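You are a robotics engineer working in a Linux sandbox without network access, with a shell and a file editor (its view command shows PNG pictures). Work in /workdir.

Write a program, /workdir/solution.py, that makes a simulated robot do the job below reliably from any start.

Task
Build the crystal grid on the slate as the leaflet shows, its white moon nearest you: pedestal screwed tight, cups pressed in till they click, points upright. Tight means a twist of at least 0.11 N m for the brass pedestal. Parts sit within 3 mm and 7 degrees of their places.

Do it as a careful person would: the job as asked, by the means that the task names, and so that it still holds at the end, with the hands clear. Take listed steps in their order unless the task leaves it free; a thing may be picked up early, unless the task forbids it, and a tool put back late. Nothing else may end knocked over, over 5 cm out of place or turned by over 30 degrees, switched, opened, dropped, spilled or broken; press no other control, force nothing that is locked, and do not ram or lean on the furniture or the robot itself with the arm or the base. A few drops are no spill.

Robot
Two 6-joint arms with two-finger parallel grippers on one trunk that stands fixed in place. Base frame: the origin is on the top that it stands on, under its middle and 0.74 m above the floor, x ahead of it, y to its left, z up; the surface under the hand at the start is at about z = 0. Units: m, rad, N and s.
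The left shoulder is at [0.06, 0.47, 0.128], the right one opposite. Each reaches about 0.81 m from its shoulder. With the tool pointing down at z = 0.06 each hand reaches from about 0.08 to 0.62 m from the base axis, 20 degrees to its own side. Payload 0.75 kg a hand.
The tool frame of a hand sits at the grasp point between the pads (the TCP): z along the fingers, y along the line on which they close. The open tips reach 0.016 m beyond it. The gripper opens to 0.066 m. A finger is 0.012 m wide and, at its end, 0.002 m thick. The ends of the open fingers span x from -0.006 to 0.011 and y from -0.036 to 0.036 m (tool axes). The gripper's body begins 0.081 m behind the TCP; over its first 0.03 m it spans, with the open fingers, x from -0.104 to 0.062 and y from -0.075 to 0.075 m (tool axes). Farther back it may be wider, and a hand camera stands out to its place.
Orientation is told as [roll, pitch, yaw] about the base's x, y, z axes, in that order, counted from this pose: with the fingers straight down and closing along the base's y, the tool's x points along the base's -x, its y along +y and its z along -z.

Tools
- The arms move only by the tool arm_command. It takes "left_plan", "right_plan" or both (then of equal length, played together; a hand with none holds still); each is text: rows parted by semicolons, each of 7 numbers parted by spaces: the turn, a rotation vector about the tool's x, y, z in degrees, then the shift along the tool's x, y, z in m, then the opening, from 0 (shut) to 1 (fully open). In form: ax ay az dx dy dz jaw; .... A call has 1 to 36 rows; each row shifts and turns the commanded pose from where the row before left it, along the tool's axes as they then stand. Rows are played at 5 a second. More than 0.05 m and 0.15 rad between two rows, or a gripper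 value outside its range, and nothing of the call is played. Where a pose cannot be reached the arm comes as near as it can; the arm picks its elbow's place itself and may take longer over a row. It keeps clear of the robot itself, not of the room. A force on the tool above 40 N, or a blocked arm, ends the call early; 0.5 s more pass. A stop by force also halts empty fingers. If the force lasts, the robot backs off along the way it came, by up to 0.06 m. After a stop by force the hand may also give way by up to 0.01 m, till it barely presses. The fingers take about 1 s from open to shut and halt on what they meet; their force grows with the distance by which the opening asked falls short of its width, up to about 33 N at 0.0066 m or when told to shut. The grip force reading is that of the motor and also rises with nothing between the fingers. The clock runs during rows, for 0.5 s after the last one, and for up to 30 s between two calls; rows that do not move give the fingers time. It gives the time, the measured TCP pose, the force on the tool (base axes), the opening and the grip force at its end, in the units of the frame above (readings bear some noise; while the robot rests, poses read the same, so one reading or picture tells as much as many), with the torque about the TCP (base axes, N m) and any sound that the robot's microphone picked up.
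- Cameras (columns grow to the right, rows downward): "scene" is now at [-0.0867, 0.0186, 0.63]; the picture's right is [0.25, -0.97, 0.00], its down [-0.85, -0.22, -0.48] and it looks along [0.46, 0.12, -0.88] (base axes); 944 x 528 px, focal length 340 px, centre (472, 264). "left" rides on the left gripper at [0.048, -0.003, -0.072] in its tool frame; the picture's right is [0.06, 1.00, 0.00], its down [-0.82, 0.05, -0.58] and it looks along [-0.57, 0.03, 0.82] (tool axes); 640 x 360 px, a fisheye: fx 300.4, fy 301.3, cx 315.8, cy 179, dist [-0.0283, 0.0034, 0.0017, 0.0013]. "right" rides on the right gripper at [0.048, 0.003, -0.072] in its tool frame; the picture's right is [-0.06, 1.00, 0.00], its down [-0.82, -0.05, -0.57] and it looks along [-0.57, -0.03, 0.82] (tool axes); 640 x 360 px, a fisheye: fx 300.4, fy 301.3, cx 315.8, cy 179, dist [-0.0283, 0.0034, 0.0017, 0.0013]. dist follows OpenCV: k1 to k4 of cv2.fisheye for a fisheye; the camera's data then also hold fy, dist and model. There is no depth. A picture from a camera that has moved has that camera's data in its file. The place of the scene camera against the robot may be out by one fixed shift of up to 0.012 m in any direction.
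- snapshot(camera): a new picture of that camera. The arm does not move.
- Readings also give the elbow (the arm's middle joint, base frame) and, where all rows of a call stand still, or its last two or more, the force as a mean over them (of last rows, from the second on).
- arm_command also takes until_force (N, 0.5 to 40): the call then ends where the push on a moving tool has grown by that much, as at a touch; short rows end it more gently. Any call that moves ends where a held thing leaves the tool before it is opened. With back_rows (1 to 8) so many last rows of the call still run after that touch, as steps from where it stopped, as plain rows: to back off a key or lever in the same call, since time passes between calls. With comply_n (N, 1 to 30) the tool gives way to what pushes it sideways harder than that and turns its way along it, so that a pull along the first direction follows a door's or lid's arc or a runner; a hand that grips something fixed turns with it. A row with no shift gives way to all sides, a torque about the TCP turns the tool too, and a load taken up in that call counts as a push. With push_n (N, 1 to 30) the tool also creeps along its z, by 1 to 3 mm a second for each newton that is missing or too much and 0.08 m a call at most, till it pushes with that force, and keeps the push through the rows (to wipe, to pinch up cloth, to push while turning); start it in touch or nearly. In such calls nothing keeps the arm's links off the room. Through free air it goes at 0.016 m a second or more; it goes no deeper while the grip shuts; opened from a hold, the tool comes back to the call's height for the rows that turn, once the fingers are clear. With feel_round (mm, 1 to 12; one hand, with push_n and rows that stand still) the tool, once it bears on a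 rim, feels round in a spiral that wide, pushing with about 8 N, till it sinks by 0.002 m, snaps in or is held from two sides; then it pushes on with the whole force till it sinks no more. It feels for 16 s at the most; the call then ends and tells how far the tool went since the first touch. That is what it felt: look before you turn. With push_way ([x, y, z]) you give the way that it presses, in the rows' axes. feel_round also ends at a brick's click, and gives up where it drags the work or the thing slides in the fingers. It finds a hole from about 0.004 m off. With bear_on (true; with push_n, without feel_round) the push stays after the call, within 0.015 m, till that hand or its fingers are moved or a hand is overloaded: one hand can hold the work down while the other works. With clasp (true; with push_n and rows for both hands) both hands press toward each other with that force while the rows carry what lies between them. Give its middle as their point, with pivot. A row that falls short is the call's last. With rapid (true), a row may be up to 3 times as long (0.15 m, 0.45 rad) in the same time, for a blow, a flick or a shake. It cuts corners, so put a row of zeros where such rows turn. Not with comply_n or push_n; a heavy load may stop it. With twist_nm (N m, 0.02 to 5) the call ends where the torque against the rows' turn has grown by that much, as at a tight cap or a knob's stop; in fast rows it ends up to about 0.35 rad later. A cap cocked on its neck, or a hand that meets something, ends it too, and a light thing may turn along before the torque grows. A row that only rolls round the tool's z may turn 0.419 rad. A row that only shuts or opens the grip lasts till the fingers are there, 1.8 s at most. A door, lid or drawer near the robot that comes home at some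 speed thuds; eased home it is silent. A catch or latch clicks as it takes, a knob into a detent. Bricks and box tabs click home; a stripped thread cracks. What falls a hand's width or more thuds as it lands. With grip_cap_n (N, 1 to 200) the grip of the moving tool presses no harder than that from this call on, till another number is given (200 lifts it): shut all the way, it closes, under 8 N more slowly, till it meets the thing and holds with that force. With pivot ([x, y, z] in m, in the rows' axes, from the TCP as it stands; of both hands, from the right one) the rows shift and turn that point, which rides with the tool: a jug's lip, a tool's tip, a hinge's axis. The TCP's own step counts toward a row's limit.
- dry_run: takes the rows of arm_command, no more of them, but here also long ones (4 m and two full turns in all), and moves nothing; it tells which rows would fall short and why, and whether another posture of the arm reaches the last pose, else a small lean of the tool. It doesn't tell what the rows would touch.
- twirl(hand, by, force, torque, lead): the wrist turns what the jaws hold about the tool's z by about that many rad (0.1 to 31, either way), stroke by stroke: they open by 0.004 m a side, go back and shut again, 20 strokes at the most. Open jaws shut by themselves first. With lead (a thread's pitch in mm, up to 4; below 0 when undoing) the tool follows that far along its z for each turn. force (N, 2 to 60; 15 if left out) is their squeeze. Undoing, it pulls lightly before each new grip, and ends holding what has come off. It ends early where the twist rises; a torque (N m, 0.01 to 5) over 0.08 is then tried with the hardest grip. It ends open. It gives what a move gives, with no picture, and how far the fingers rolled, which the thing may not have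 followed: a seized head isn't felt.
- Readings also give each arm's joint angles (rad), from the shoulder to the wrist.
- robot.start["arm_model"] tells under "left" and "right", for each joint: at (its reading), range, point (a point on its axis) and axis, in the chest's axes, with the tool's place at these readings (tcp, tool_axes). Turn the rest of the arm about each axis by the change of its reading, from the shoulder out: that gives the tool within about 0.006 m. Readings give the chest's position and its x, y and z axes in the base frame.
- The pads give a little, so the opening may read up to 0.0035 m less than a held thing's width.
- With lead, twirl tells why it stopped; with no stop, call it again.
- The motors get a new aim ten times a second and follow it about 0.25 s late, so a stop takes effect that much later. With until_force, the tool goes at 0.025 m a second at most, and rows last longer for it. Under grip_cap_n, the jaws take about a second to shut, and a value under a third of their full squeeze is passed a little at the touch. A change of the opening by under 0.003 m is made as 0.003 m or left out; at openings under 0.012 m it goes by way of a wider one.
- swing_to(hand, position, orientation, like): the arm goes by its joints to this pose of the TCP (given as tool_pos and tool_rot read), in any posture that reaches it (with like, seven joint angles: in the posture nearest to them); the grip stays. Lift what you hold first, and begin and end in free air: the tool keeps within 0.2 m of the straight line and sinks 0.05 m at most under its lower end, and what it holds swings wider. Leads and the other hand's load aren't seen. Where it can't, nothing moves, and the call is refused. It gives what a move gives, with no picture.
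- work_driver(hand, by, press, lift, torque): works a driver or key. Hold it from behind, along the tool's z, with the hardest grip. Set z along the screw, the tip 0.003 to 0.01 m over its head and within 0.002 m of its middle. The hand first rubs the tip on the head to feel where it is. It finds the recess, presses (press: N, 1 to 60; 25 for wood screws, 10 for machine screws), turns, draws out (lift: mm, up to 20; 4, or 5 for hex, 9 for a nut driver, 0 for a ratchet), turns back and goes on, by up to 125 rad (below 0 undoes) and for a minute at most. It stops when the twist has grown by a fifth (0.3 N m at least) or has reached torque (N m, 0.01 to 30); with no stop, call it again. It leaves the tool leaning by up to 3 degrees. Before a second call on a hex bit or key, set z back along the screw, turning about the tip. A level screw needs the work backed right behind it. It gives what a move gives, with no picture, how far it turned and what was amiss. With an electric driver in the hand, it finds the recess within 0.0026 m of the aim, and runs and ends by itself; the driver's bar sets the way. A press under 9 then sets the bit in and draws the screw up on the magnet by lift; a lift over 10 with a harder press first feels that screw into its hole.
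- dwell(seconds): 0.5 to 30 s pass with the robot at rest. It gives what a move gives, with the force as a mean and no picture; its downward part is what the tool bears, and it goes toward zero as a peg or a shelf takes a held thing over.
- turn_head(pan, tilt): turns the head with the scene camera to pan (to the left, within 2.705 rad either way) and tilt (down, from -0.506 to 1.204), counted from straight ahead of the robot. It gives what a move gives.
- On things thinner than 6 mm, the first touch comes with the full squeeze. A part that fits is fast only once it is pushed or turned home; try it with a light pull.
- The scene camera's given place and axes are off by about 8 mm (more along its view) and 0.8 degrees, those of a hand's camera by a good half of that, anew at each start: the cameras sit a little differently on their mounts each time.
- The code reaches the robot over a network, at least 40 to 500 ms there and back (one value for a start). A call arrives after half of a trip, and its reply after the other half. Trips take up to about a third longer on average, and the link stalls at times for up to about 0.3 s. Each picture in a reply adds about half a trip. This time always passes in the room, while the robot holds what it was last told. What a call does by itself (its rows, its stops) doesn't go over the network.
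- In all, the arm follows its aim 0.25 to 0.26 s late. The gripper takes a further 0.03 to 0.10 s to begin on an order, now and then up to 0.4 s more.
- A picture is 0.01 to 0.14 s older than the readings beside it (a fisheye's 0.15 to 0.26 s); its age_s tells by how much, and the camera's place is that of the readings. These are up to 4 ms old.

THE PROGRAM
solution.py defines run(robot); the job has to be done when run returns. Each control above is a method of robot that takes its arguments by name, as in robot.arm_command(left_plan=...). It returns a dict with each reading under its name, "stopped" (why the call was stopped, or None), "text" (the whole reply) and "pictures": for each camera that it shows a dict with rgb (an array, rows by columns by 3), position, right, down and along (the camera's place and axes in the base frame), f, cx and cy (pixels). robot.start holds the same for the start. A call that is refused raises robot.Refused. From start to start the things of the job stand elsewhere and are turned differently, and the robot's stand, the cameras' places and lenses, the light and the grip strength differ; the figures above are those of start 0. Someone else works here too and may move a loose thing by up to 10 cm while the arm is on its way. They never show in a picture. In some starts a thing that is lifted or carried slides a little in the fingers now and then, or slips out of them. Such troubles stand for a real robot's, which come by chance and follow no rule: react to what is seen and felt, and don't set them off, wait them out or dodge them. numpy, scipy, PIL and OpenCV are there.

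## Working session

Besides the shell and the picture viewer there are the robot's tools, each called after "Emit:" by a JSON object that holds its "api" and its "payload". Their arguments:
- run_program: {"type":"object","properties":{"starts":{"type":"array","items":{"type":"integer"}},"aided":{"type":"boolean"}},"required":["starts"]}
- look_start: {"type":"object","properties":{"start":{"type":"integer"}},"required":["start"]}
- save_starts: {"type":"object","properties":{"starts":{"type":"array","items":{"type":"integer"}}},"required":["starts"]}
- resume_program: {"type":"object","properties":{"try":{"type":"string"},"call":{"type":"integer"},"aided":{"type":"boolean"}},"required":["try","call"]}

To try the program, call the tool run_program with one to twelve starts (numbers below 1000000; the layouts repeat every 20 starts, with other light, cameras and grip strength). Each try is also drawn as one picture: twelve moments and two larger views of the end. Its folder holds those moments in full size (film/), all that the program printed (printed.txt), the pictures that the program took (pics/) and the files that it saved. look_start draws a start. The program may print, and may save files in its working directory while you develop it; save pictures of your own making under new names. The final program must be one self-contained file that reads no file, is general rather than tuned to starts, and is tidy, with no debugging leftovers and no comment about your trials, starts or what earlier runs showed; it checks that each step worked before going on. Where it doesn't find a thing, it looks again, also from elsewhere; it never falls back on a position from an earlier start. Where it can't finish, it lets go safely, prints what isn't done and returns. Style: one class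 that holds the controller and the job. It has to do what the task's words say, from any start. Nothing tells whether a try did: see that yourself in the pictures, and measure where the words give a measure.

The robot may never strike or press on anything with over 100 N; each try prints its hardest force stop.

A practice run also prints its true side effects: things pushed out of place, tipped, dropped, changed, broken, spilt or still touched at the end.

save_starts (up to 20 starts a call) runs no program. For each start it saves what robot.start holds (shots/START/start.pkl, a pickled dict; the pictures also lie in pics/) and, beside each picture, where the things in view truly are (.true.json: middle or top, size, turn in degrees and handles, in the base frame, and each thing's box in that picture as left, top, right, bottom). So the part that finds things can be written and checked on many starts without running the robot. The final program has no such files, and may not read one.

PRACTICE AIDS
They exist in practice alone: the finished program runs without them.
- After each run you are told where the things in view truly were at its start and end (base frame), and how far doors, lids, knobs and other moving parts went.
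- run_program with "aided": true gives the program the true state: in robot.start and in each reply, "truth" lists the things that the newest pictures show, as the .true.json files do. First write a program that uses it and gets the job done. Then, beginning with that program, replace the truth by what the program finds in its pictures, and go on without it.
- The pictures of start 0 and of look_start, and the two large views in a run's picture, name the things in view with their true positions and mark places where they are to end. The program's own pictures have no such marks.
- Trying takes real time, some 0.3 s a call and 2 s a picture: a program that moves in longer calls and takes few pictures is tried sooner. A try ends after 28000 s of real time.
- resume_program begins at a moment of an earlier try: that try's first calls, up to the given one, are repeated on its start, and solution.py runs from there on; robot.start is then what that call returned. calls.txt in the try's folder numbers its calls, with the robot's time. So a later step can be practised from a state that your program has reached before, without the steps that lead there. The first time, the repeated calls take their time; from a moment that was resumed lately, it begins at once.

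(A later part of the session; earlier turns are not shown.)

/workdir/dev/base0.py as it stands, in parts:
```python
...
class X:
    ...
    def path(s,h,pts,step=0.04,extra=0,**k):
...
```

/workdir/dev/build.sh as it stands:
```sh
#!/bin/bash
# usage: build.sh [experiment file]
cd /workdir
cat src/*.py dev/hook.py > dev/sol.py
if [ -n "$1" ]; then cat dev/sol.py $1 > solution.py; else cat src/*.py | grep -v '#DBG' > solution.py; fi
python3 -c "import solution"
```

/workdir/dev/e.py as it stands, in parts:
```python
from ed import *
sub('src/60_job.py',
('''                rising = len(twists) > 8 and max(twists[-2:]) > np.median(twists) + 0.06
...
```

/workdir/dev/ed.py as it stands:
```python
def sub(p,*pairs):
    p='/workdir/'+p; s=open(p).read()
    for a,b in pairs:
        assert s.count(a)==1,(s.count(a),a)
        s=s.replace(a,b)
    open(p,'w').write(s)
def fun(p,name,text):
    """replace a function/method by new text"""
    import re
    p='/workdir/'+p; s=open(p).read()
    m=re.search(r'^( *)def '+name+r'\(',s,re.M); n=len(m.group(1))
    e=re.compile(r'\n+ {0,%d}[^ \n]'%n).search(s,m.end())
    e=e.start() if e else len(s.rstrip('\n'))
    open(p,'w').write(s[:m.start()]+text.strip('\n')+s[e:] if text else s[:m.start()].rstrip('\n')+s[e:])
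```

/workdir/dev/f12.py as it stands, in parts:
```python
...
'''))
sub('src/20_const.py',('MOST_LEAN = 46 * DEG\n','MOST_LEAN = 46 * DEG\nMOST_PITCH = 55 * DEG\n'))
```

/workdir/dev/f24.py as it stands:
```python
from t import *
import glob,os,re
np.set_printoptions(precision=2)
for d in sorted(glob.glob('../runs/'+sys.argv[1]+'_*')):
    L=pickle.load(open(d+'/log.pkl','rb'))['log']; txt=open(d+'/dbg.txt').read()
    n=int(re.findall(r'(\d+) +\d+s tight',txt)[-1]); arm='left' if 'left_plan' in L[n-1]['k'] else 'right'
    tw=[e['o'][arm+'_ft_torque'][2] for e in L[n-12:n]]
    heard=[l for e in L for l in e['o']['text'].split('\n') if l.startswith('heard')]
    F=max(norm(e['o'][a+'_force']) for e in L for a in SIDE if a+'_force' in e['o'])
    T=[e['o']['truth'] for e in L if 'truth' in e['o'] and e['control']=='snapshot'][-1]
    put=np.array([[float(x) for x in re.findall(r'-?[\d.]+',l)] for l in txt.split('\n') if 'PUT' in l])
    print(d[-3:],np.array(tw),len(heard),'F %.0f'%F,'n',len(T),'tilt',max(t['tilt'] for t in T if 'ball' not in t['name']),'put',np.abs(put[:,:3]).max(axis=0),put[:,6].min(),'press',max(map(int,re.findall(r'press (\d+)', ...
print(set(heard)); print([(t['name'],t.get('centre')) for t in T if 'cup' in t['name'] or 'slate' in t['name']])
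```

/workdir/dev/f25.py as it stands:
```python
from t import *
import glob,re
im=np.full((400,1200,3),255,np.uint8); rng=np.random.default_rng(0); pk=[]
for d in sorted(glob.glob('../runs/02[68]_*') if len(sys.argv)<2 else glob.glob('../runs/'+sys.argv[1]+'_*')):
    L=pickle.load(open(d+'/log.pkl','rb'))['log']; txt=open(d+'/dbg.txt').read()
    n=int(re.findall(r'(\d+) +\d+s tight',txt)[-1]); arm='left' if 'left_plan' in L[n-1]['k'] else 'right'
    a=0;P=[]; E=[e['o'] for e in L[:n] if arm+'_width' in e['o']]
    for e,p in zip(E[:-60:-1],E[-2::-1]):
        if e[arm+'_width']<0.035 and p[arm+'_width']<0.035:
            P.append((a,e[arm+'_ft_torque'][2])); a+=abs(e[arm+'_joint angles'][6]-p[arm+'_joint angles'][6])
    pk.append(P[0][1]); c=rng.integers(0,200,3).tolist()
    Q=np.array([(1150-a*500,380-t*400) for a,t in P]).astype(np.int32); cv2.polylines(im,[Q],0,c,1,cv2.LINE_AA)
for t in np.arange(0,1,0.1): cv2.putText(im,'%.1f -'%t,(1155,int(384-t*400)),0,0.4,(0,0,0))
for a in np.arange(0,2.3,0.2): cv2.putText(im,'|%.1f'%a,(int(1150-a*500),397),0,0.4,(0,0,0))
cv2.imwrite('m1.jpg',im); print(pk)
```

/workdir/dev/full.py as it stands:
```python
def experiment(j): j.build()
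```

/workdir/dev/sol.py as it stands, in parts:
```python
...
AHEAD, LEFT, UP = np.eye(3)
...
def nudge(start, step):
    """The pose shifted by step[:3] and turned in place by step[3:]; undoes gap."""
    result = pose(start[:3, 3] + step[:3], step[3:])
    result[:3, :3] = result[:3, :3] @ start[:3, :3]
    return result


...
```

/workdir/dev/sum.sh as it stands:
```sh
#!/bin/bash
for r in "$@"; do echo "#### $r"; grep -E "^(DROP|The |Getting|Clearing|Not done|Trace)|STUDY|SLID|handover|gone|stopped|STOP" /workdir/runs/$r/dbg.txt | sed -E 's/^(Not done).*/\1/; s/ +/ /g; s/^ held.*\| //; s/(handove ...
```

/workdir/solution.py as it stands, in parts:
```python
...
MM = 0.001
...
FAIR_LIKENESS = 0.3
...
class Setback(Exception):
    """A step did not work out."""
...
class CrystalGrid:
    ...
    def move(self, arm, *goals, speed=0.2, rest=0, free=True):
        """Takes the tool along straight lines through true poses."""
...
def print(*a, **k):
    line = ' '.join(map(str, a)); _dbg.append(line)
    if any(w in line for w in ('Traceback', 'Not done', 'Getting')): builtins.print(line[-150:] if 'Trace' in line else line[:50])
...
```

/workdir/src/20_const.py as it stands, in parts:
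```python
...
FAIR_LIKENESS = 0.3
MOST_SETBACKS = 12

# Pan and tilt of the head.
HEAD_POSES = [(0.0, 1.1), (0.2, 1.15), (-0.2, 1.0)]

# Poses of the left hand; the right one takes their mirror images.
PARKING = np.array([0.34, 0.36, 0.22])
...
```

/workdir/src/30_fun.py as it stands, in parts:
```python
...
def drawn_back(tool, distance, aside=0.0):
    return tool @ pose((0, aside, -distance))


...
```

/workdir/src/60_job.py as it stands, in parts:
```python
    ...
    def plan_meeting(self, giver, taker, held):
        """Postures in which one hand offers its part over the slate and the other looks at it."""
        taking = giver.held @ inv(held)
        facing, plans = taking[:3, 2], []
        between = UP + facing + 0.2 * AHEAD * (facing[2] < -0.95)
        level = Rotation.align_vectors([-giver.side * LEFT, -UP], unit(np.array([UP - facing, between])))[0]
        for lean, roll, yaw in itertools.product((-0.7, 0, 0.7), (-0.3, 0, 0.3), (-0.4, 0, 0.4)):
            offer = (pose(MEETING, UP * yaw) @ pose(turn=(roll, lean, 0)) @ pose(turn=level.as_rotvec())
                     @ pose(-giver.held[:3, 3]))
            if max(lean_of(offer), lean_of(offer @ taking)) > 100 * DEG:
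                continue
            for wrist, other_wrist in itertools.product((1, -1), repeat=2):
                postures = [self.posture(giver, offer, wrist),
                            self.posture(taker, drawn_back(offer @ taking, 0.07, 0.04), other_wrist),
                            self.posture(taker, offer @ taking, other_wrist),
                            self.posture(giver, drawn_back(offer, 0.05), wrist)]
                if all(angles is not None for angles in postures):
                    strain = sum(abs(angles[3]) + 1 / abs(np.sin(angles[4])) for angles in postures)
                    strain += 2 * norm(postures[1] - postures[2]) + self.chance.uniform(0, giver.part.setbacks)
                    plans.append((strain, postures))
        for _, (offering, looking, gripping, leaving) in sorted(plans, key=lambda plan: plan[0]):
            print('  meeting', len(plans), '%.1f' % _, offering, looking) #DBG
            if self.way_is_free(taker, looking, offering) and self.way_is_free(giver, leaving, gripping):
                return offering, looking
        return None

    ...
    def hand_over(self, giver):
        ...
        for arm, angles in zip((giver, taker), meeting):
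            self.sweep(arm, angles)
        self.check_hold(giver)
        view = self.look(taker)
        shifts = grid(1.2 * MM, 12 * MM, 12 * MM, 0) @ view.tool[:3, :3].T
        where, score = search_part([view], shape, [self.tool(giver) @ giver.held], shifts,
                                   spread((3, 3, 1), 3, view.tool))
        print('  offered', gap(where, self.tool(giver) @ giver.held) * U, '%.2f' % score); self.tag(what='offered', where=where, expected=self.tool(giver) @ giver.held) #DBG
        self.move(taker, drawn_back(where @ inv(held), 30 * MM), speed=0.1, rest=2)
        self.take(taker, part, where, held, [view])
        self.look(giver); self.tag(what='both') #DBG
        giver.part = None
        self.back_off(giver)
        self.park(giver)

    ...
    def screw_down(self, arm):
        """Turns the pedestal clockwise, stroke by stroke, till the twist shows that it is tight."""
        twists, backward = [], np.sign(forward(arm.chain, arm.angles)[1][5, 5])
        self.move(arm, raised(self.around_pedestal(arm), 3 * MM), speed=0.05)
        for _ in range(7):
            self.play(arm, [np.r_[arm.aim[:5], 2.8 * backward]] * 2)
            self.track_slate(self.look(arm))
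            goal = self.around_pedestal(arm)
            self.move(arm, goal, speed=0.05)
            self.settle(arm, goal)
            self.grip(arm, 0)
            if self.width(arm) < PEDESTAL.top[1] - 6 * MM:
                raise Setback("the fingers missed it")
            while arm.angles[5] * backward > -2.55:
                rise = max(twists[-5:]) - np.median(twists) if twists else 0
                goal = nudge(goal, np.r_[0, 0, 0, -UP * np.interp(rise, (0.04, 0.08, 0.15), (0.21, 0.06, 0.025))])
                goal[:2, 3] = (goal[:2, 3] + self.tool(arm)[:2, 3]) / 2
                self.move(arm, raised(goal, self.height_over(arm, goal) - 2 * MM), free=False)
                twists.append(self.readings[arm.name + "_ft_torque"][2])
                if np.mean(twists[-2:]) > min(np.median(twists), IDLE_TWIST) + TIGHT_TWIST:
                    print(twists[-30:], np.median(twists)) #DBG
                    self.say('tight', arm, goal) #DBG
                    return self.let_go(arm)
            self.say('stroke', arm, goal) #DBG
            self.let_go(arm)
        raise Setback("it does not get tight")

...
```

```bash
cd /workdir && python3 - <<'E'
import sys; sys.path.insert(0,'dev')
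from ed import *
sub('src/20_const.py',("MOST_SETBACKS = 12\n","""MOST_SETBACKS = 12

# N m: the most that the wrist reads on a free thread, and how much more it reads on a tight one.
IDLE_TWIST = 0.13
TIGHT_TWIST = 0.19
"""))
sub('src/60_job.py',("""                rise = max(twists[-5:]) - np.median(twists) if twists else 0
                goal = nudge(goal, np.r_[0, 0, 0, -UP * np.interp(rise, (0.04, 0.08, 0.15), (0.21, 0.06, 0.025))])
""","""                # The steps are short at first, and again as the twist rises.
                step = np.interp(max(twists[-5:], default=0) - idle, (0.04, 0.08, 0.15), (0.21, 0.06, 0.025))
                goal = nudge(goal, np.r_[0, 0, 0, -UP * min(step, 0.03 * (len(twists) + 1))])
"""),("""                if np.mean(twists[-2:]) > min(np.median(twists), IDLE_TWIST) + TIGHT_TWIST:
""","""                idle = min(np.median(twists), IDLE_TWIST)
                if np.mean(twists[-2:]) > idle + TIGHT_TWIST:
"""),("twists, backward = [], np.sign","twists, idle, backward = [], 0.0, np.sign"),
("""                    strain += 2 * norm(postures[1] - postures[2]) + self.chance.uniform(0, giver.part.setbacks)
                    plans.append((strain, postures))
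""","""                    strain += 2 * norm(postures[1] - postures[2])
                    plans.append((strain + self.chance.uniform(0, giver.part.setbacks), postures))
"""))
E
dev/build.sh dev/full.py; cat src/*.py | grep -v '#DBG' | awk 'length>110'; sed -n '/def screw_down/,/def around_pedestal/p' src/60_job.py
```

```text
    def screw_down(self, arm):
        """Turns the pedestal clockwise, stroke by stroke, till the twist shows that it is tight."""
        twists, idle, backward = [], 0.0, np.sign(forward(arm.chain, arm.angles)[1][5, 5])
        self.move(arm, raised(self.around_pedestal(arm), 3 * MM), speed=0.05)
        for _ in range(7):
            self.play(arm, [np.r_[arm.aim[:5], 2.8 * backward]] * 2)
            self.track_slate(self.look(arm))
            goal = self.around_pedestal(arm)
            self.move(arm, goal, speed=0.05)
            self.settle(arm, goal)
            self.grip(arm, 0)
            if self.width(arm) < PEDESTAL.top[1] - 6 * MM:
                raise Setback("the fingers missed it")
            while arm.angles[5] * backward > -2.55:
                # The steps are short at first, and again as the twist rises.
                step = np.interp(max(twists[-5:], default=0) - idle, (0.04, 0.08, 0.15), (0.21, 0.06, 0.025))
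                goal = nudge(goal, np.r_[0, 0, 0, -UP * min(step, 0.03 * (len(twists) + 1))])
                goal[:2, 3] = (goal[:2, 3] + self.tool(arm)[:2, 3]) / 2
                self.move(arm, raised(goal, self.height_over(arm, goal) - 2 * MM), free=False)
                twists.append(self.readings[arm.name + "_ft_torque"][2])
                idle = min(np.median(twists), IDLE_TWIST)
                if np.mean(twists[-2:]) > idle + TIGHT_TWIST:
                    print(twists[-30:], np.median(twists)) #DBG
                    self.say('tight', arm, goal) #DBG
                    return self.let_go(arm)
            self.say('stroke', arm, goal) #DBG
            self.let_go(arm)
        raise Setback("it does not get tight")

    def around_pedestal(self, arm):
```

Emit:
{"api": "run_program", "payload": {"starts": [112,113,114,115], "aided": true}}

```text
start 112: the program ran to its end; ended at 912 s after 590 calls; force stops 0; side effects: none; picture: runs/029_start112/film.png
truly, at the start (base frame, m): amethyst ball middle [0.323, -0.23, 0.036], turned 90.0 degrees; red stone ball middle [0.176, -0.265, 0.03], turned 90.0 degrees; milky quartz point middle [0.118, 0.34, 0.039], turned 98.0 degrees; orange stone ball middle [0.176, 0.265, 0.03], turned 90.0 degrees; pink calcite point middle [0.183, 0.34, 0.039], turned 115.0 degrees; yellow stone ball middle [0.108, -0.265, 0.03], turned 90.0 degrees; milky quartz point middle [0.248, 0.34, 0.039], turned 132.0 degrees; green stone ball middle [0.108, 0.265, 0.03], turned 90.0 degrees; pink calcite point middle [0.118, -0.34, 0.039], turned 149.0 degrees; teal stone ball middle [0.244, -0.265, 0.03], turned 90.0 degrees; milky quartz point middle [0.183, -0.34, 0.039], turned 166.0 degrees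; blue stone ball middle [0.244, 0.265, 0.03], turned 90.0 degrees; pink calcite point middle [0.248, -0.34, 0.039], turned -177.0 degrees; brass pedestal middle [0.323, 0.23, 0.037], turned 90.0 degrees; brass cup middle [0.118, 0.195, 0.025], turned 90.0 degrees; brass cup middle [0.178, 0.195, 0.025], turned 90.0 degrees
truly, at the end (base frame, m): amethyst ball middle [0.218, -0.001, 0.097], turned 120.0 degrees; red stone ball middle [0.125, 0.053, 0.052], turned 120.0 degrees; milky quartz point middle [0.157, 0.0, 0.042], turned 30.0 degrees; orange stone ball middle [0.218, 0.107, 0.052], turned 46.0 degrees; pink calcite point middle [0.188, 0.053, 0.042], turned 30.0 degrees; yellow stone ball middle [0.312, 0.053, 0.052], turned 75.0 degrees; milky quartz point middle [0.249, 0.053, 0.042], turned 30.0 degrees; green stone ball middle [0.312, -0.055, 0.052], turned 104.0 degrees; pink calcite point middle [0.187, -0.055, 0.042], turned 150.0 degrees; teal stone ball middle [0.218, -0.109, 0.052], turned 103.0 degrees; milky quartz point middle [0.249, -0.055, 0.042], turned -150.0 degrees; blue stone ball middle [0.125, -0.055, 0.052], turned 42.0 degrees; pink calcite point middle [0.28, -0.001, 0.042], turned -150.0 degrees; brass pedestal middle [0.218, -0.001, 0.053], turned 64.0 degrees; brass cup middle [0.218, 0.107, 0.028], turned 0.0 degrees; brass cup middle [0.312, 0.053, 0.028], turned 90.0 degrees

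start 113: the program ran to its end; ended at 757 s after 574 calls; force stops 0; side effects: none; picture: runs/029_start113/film.png
truly, at the start (base frame, m): amethyst ball middle [0.323, -0.23, 0.036], turned 90.0 degrees; red stone ball middle [0.176, -0.265, 0.03], turned 90.0 degrees; milky quartz point middle [0.118, 0.34, 0.039], turned 98.0 degrees; orange stone ball middle [0.176, 0.265, 0.03], turned 90.0 degrees; pink calcite point middle [0.183, 0.34, 0.039], turned 115.0 degrees; yellow stone ball middle [0.108, -0.265, 0.03], turned 90.0 degrees; milky quartz point middle [0.248, 0.34, 0.039], turned 132.0 degrees; green stone ball middle [0.108, 0.265, 0.03], turned 90.0 degrees; pink calcite point middle [0.118, -0.34, 0.039], turned 149.0 degrees; teal stone ball middle [0.244, -0.265, 0.03], turned 90.0 degrees; milky quartz point middle [0.183, -0.34, 0.039], turned 166.0 degrees; blue stone ball middle [0.244, 0.265, 0.03], turned 90.0 degrees; pink calcite point middle [0.248, -0.34, 0.039], turned -177.0 degrees; brass pedestal middle [0.323, 0.23, 0.037], turned 90.0 degrees; brass cup middle [0.118, 0.195, 0.025], turned 90.0 degrees; brass cup middle [0.178, 0.195, 0.025], turned 90.0 degrees
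truly, at the end (base frame, m): amethyst ball middle [0.218, -0.001, 0.097], turned 118.0 degrees; red stone ball middle [0.125, 0.053, 0.052], turned 106.0 degrees; milky quartz point middle [0.156, 0.0, 0.042], turned 30.0 degrees; orange stone ball middle [0.218, 0.107, 0.052], turned 89.0 degrees; pink calcite point middle [0.187, 0.053, 0.042], turned 90.0 degrees; yellow stone ball middle [0.312, 0.053, 0.052], turned 75.0 degrees; milky quartz point middle [0.249, 0.053, 0.042], turned 90.0 degrees; green stone ball middle [0.312, -0.055, 0.052], turned 105.0 degrees; pink calcite point middle [0.187, -0.055, 0.042], turned 150.0 degrees; teal stone ball middle [0.218, -0.109, 0.052], turned 106.0 degrees; milky quartz point middle [0.25, -0.055, 0.042], turned -150.0 degrees; blue stone ball middle [0.125, -0.055, 0.052], turned 45.0 degrees; pink calcite point middle [0.28, 0.0, 0.042], turned -150.0 degrees; brass pedestal middle [0.218, -0.001, 0.053], turned 64.0 degrees; brass cup middle [0.125, 0.053, 0.028], turned 90.0 degrees; brass cup middle [0.218, 0.107, 0.028], turned 89.0 degrees

start 114: the program ran to its end; ended at 843 s after 615 calls; force stops 0; side effects: none; picture: runs/029_start114/film.png
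truly, at the start (base frame, m): amethyst ball middle [0.323, -0.23, 0.036], turned 90.0 degrees; red stone ball middle [0.176, -0.265, 0.03], turned 90.0 degrees; milky quartz point middle [0.118, 0.34, 0.039], turned 98.0 degrees; orange stone ball middle [0.176, 0.265, 0.03], turned 90.0 degrees; pink calcite point middle [0.183, 0.34, 0.039], turned 115.0 degrees; yellow stone ball middle [0.108, -0.265, 0.03], turned 90.0 degrees; milky quartz point middle [0.248, 0.34, 0.039], turned 132.0 degrees; green stone ball middle [0.108, 0.265, 0.03], turned 90.0 degrees; pink calcite point middle [0.118, -0.34, 0.039], turned 149.0 degrees; teal stone ball middle [0.244, -0.265, 0.03], turned 90.0 degrees; milky quartz point middle [0.183, -0.34, 0.039], turned 166.0 degrees; blue stone ball middle [0.244, 0.265, 0.03], turned 90.0 degrees; pink calcite point middle [0.248, -0.34, 0.039], turned -177.0 degrees; brass pedestal middle [0.323, 0.23, 0.037], turned 90.0 degrees; brass cup middle [0.118, 0.195, 0.025], turned 90.0 degrees; brass cup middle [0.178, 0.195, 0.025], turned 90.0 degrees
truly, at the end (base frame, m): amethyst ball middle [0.218, 0.0, 0.097], turned 120.0 degrees; red stone ball middle [0.125, 0.054, 0.052], turned 120.0 degrees; milky quartz point middle [0.156, 0.0, 0.042], turned 30.0 degrees; orange stone ball middle [0.218, 0.108, 0.052], turned 93.0 degrees; pink calcite point middle [0.187, 0.053, 0.042], turned 90.0 degrees; yellow stone ball middle [0.312, 0.054, 0.052], turned 76.0 degrees; milky quartz point middle [0.249, 0.053, 0.042], turned 90.0 degrees; green stone ball middle [0.312, -0.054, 0.052], turned 105.0 degrees; pink calcite point middle [0.187, -0.054, 0.042], turned 150.0 degrees; teal stone ball middle [0.218, -0.108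, 0.052], turned 108.0 degrees; milky quartz point middle [0.249, -0.054, 0.042], turned -150.0 degrees; blue stone ball middle [0.125, -0.054, 0.052], turned 45.0 degrees; pink calcite point middle [0.28, -0.001, 0.042], turned -150.0 degrees; brass pedestal middle [0.218, 0.0, 0.053], turned 61.0 degrees; brass cup middle [0.125, 0.054, 0.028], turned 90.0 degrees; brass cup middle [0.218, 0.108, 0.028], turned 105.0 degrees

start 115: the program ran to its end; ended at 966 s after 584 calls; force stops 0; side effects: none; picture: runs/029_start115/film.png
truly, at the start (base frame, m): amethyst ball middle [0.323, -0.23, 0.036], turned 90.0 degrees; red stone ball middle [0.176, -0.265, 0.03], turned 90.0 degrees; milky quartz point middle [0.118, 0.34, 0.039], turned 98.0 degrees; orange stone ball middle [0.176, 0.265, 0.03], turned 90.0 degrees; pink calcite point middle [0.183, 0.34, 0.039], turned 115.0 degrees; yellow stone ball middle [0.108, -0.265, 0.03], turned 90.0 degrees; milky quartz point middle [0.248, 0.34, 0.039], turned 132.0 degrees; green stone ball middle [0.108, 0.265, 0.03], turned 90.0 degrees; pink calcite point middle [0.118, -0.34, 0.039], turned 149.0 degrees; teal stone ball middle [0.244, -0.265, 0.03], turned 90.0 degrees; milky quartz point middle [0.183, -0.34, 0.039], turned 166.0 degrees; blue stone ball middle [0.244, 0.265, 0.03], turned 90.0 degrees; pink calcite point middle [0.248, -0.34, 0.039], turned -177.0 degrees; brass pedestal middle [0.323, 0.23, 0.037], turned 90.0 degrees; brass cup middle [0.118, 0.195, 0.025], turned 90.0 degrees; brass cup middle [0.178, 0.195, 0.025], turned 90.0 degrees
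truly, at the end (base frame, m): amethyst ball middle [0.218, -0.001, 0.097], turned 120.0 degrees; red stone ball middle [0.125, 0.053, 0.052], turned 120.0 degrees; milky quartz point middle [0.156, -0.001, 0.042], turned 30.0 degrees; orange stone ball middle [0.219, 0.107, 0.052], turned 75.0 degrees; pink calcite point middle [0.187, 0.053, 0.042], turned 90.0 degrees; yellow stone ball middle [0.312, 0.053, 0.052], turned 76.0 degrees; milky quartz point middle [0.249, 0.053, 0.042], turned 90.0 degrees; green stone ball middle [0.312, -0.055, 0.052], turned 105.0 degrees; pink calcite point middle [0.187, -0.055, 0.042], turned 150.0 degrees; teal stone ball middle [0.218, -0.109, 0.052], turned 104.0 degrees; milky quartz point middle [0.249, -0.055, 0.042], turned -90.0 degrees; blue stone ball middle [0.125, -0.055, 0.052], turned 44.0 degrees; pink calcite point middle [0.28, -0.002, 0.042], turned -150.0 degrees; brass pedestal middle [0.218, -0.001, 0.053], turned 60.0 degrees; brass cup middle [0.125, 0.053, 0.028], turned 90.0 degrees; brass cup middle [0.219, 0.107, 0.028], turned 90.0 degrees
```

```bash
cd /workdir/dev && python3 f24.py 029; python3 f25.py 029; ./sum.sh $(cd ../runs; ls -d 029_*)
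```

```text
112 [0.08 0.07 0.07 0.16 0.19 0.25 0.26 0.24 0.23 0.26 0.27 0.31] 6 F 18 n 16 tilt 0 put [0.4 1.1 0.2] 0.54 press 18
113 [0.1  0.09 0.11 0.08 0.08 0.13 0.22 0.23 0.26 0.25 0.28 0.29] 6 F 23 n 16 tilt 0 put [0.8 1.3 0.2] 0.55 press 24
114 [0.26 0.22 0.21 0.23 0.26 0.24 0.28 0.23 0.26 0.27 0.3  0.58] 6 F 22 n 16 tilt 0 put [0.5 1.1 0.2] 0.56 press 18
115 [0.13 0.14 0.21 0.23 0.25 0.25 0.27 0.24 0.25 0.26 0.27 0.33] 6 F 20 n 16 tilt 0 put [0.6 1.4 0.2] 0.53 press 18
{'heard: snap'}
[('brass cup', [0.125, 0.053, 0.028]), ('brass cup', [0.219, 0.107, 0.028])]
[0.31, 0.29, 0.58, 0.33]
#### 029_start112
 [222] arm_command ['stopped in row 8 (left hand): the held thing left the tool; the commanded pose is now the
The brass cup: it slipped out of the left hand.
 STUDY brass cup [ 0.4 107.3 4.1] tilt 0 0.76 0.79
The crystal grid is built.
#### 029_start113
The crystal grid is built.
#### 029_start114
The crystal grid is built.
#### 029_start115
The crystal grid is built.
```

View /workdir/dev/m1.jpg

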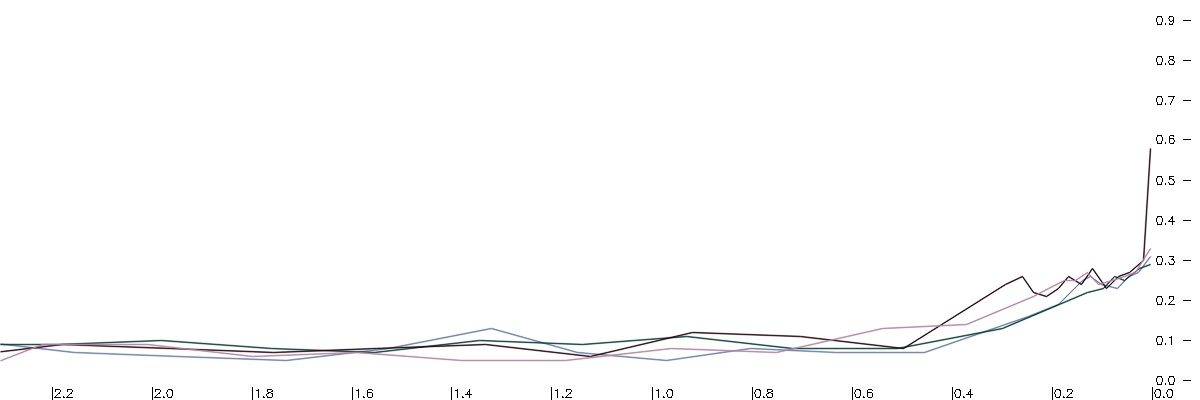

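```bash
cd /workdir && dev/build.sh && wc -l solution.py && grep -n "DBG\|self.tag\|self.say\|self.log\|open(\|pickle\|truth" solution.py; python3 -m pyflakes solution.py 2>&1 | head; python3 -m pycodestyle --max-line-length=110 solution.py 2>&1 | head; grep -n "print(" solution.py; grep -n "#" solution.py | cut -c1-130; python3 - <<'E'
import ast,re
src=open('/workdir/solution.py').read(); t=ast.parse(src)
names=[n.name for n in ast.walk(t) if isinstance(n,(ast.FunctionDef,ast.ClassDef))]+[x.id for n in t.body if isinstance(n,ast.Assign) for tg in n.targets for x in ast.walk(tg) if isinstance(x,ast.Name)]
print('unused',[n for n in names if len(re.findall(r'\b'+n+r'\b',src))<2])
for f in ast.walk(t):
    if isinstance(f,ast.FunctionDef):
        st={x.id for x in ast.walk(f) if isinstance(x,ast.Name) and isinstance(x.ctx,ast.Store)}|{a.arg for a in f.args.args}
        ld={x.id for x in ast.walk(f) if isinstance(x,ast.Name) and isinstance(x.ctx,ast.Load)}
        if st-ld-{'_'}: print(f.name,st-ld-{'_'})
L=src.split('\n')
for i,l in enumerate(L):
    if (l.startswith(('def ','class ','# ---','@'))) and not (L[i-1]=='' and (L[i-2]=='' or L[i-2].startswith('# ---'))) and not L[i-1].startswith('@'): print('blank',i+1,l)
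E
```

```text
1475 solution.py
python3.13: No module named pyflakes
python3.13: No module named pycodestyle
1448:                print(f"The {part.name}: {setback}.")
1458:                print(f"Clearing the {arm.name} hand: {setback}.")
1460:        print("Not done: " + ", ".join(undone) if undone else "The crystal grid is built.")
1467:                print(f"Getting ready: {setback}.")
25:# The robot.
38:# How far an arm's foot (6), its last five joints and its camera's seat (6) may be off.
42:# The slate: its frame lies in the middle of its top, with x pointing away from the moon.
53:# Each colour's range of hue, saturation and brightness, with the slate's grey as the unit.
65:# Seeing and trying.
71:# N m: the most that the wrist reads on a free thread, and how much more it reads on a tight one.
75:# Pan and tilt of the head.
78:# Poses of the left hand; the right one takes their mirror images.
80:# x, y, z, yaw and lean about x and y over the slate.
89:# ---------------------------------------------------------------- poses and kinematics
198:    # The forearm keeps still while the wrist passes through straight.
211:# ---------------------------------------------------------------- cameras
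252:# ---------------------------------------------------------------- seeing the slate
356:# ---------------------------------------------------------------- seeing the parts
562:# topples: the most, in degrees, by which a fallen part tilts. The other measures are in mm.
563:# top, waist: where the pads take a part along and across its axis, and its width there.
564:# rack: the level on which it waits. stored, seated: the level of its middle there and on the slate.
565:# entry: how far it goes down into its seat. sunk: from what height on the seat guides it.
584:# The leaflet's steps: the kind of part, its colours and their places.
596:# ---------------------------------------------------------------- the hand
656:    # From this pitch on, the other hand has room to take the part by its top.
688:    # ------------------------------------------------------------ the controller
903:    # ------------------------------------------------------------ moving about
977:    # ------------------------------------------------------------ keeping track of things
1090:    # ------------------------------------------------------------ taking a part
1209:    # ------------------------------------------------------------ seating a part
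1276:                # The steps are short at first, and again as the twist rises.
1306:    # ------------------------------------------------------------ the job
unused ['run', '__init__']
tool {'self'}
solve {'self'}
bearing {'self'}
trail {'self'}
gaps {'self'}
parking {'self'}
lose {'self'}
hand_over {'score'}
blank 356 # ---------------------------------------------------------------- seeing the parts
```

```bash
cd /workdir && grep -h "offered" runs/02[5-9]_*/dbg.txt | awk '{print $NF}' | sort -n | tr '\n' ' '; echo; tail -c 200 src/30_fun.py | cat -A | tail -3; head -3 src/35_see.py | cat -A
```

```text
0.40 0.40 0.43 0.46 0.47 0.48 0.48 0.50 0.51 0.53 0.58 0.60 0.60 0.61 0.61 0.61 0.62 0.63 0.66 0.66 0.66 0.67 0.67 0.67 0.67 0.68 0.68 0.68 0.70 0.70 0.71 0.71 0.71 0.71 0.71 0.72 0.72 0.72 0.72 0.74 0.75 
s the bare slate."""$
    points = np.vstack([radius * MM * SPOKES for radius in (30, 40, 88, 95, 117)])$
    return np.median(sample(view.rgb, to_pixels(view, points))[in_sight(view, points)], axis=0)$
$
# ---------------------------------------------------------------- seeing the parts$
$
```

```bash
cd /workdir && echo >> src/30_fun.py && python3 - <<'E'
import sys; sys.path.insert(0,'dev')
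from ed import *
sub('src/60_job.py',("""        self.move(taker, drawn_back(where @ inv(held), 30 * MM), speed=0.1, rest=2)
""","""        if score < FAIR_LIKENESS:
            raise Setback(f"the {taker.name} hand does not see it")
        self.move(taker, drawn_back(where @ inv(held), 30 * MM), speed=0.1, rest=2)
"""))
E
dev/build.sh && sed -n 350,360p solution.py && tail -5 solution.py && cp solution.py dev/final_v1.py && md5sum solution.py
```

```text
def slate_grey(view):
    """The colour in which a view shows the bare slate."""
    points = np.vstack([radius * MM * SPOKES for radius in (30, 40, 88, 95, 117)])
    return np.median(sample(view.rgb, to_pixels(view, points))[in_sight(view, points)], axis=0)


# ---------------------------------------------------------------- seeing the parts

def make_shape(name, profile, sides=48, rolls=False, fastens=False, topples=0, **measures):
    """The edges of a solid with so many sides around a profile of (radius, height) in mm."""
        self.finish()


def run(robot):
    CrystalGrid(robot).build()
3c37aeda01e07bad2d9f3829691ceb3f  solution.py
```

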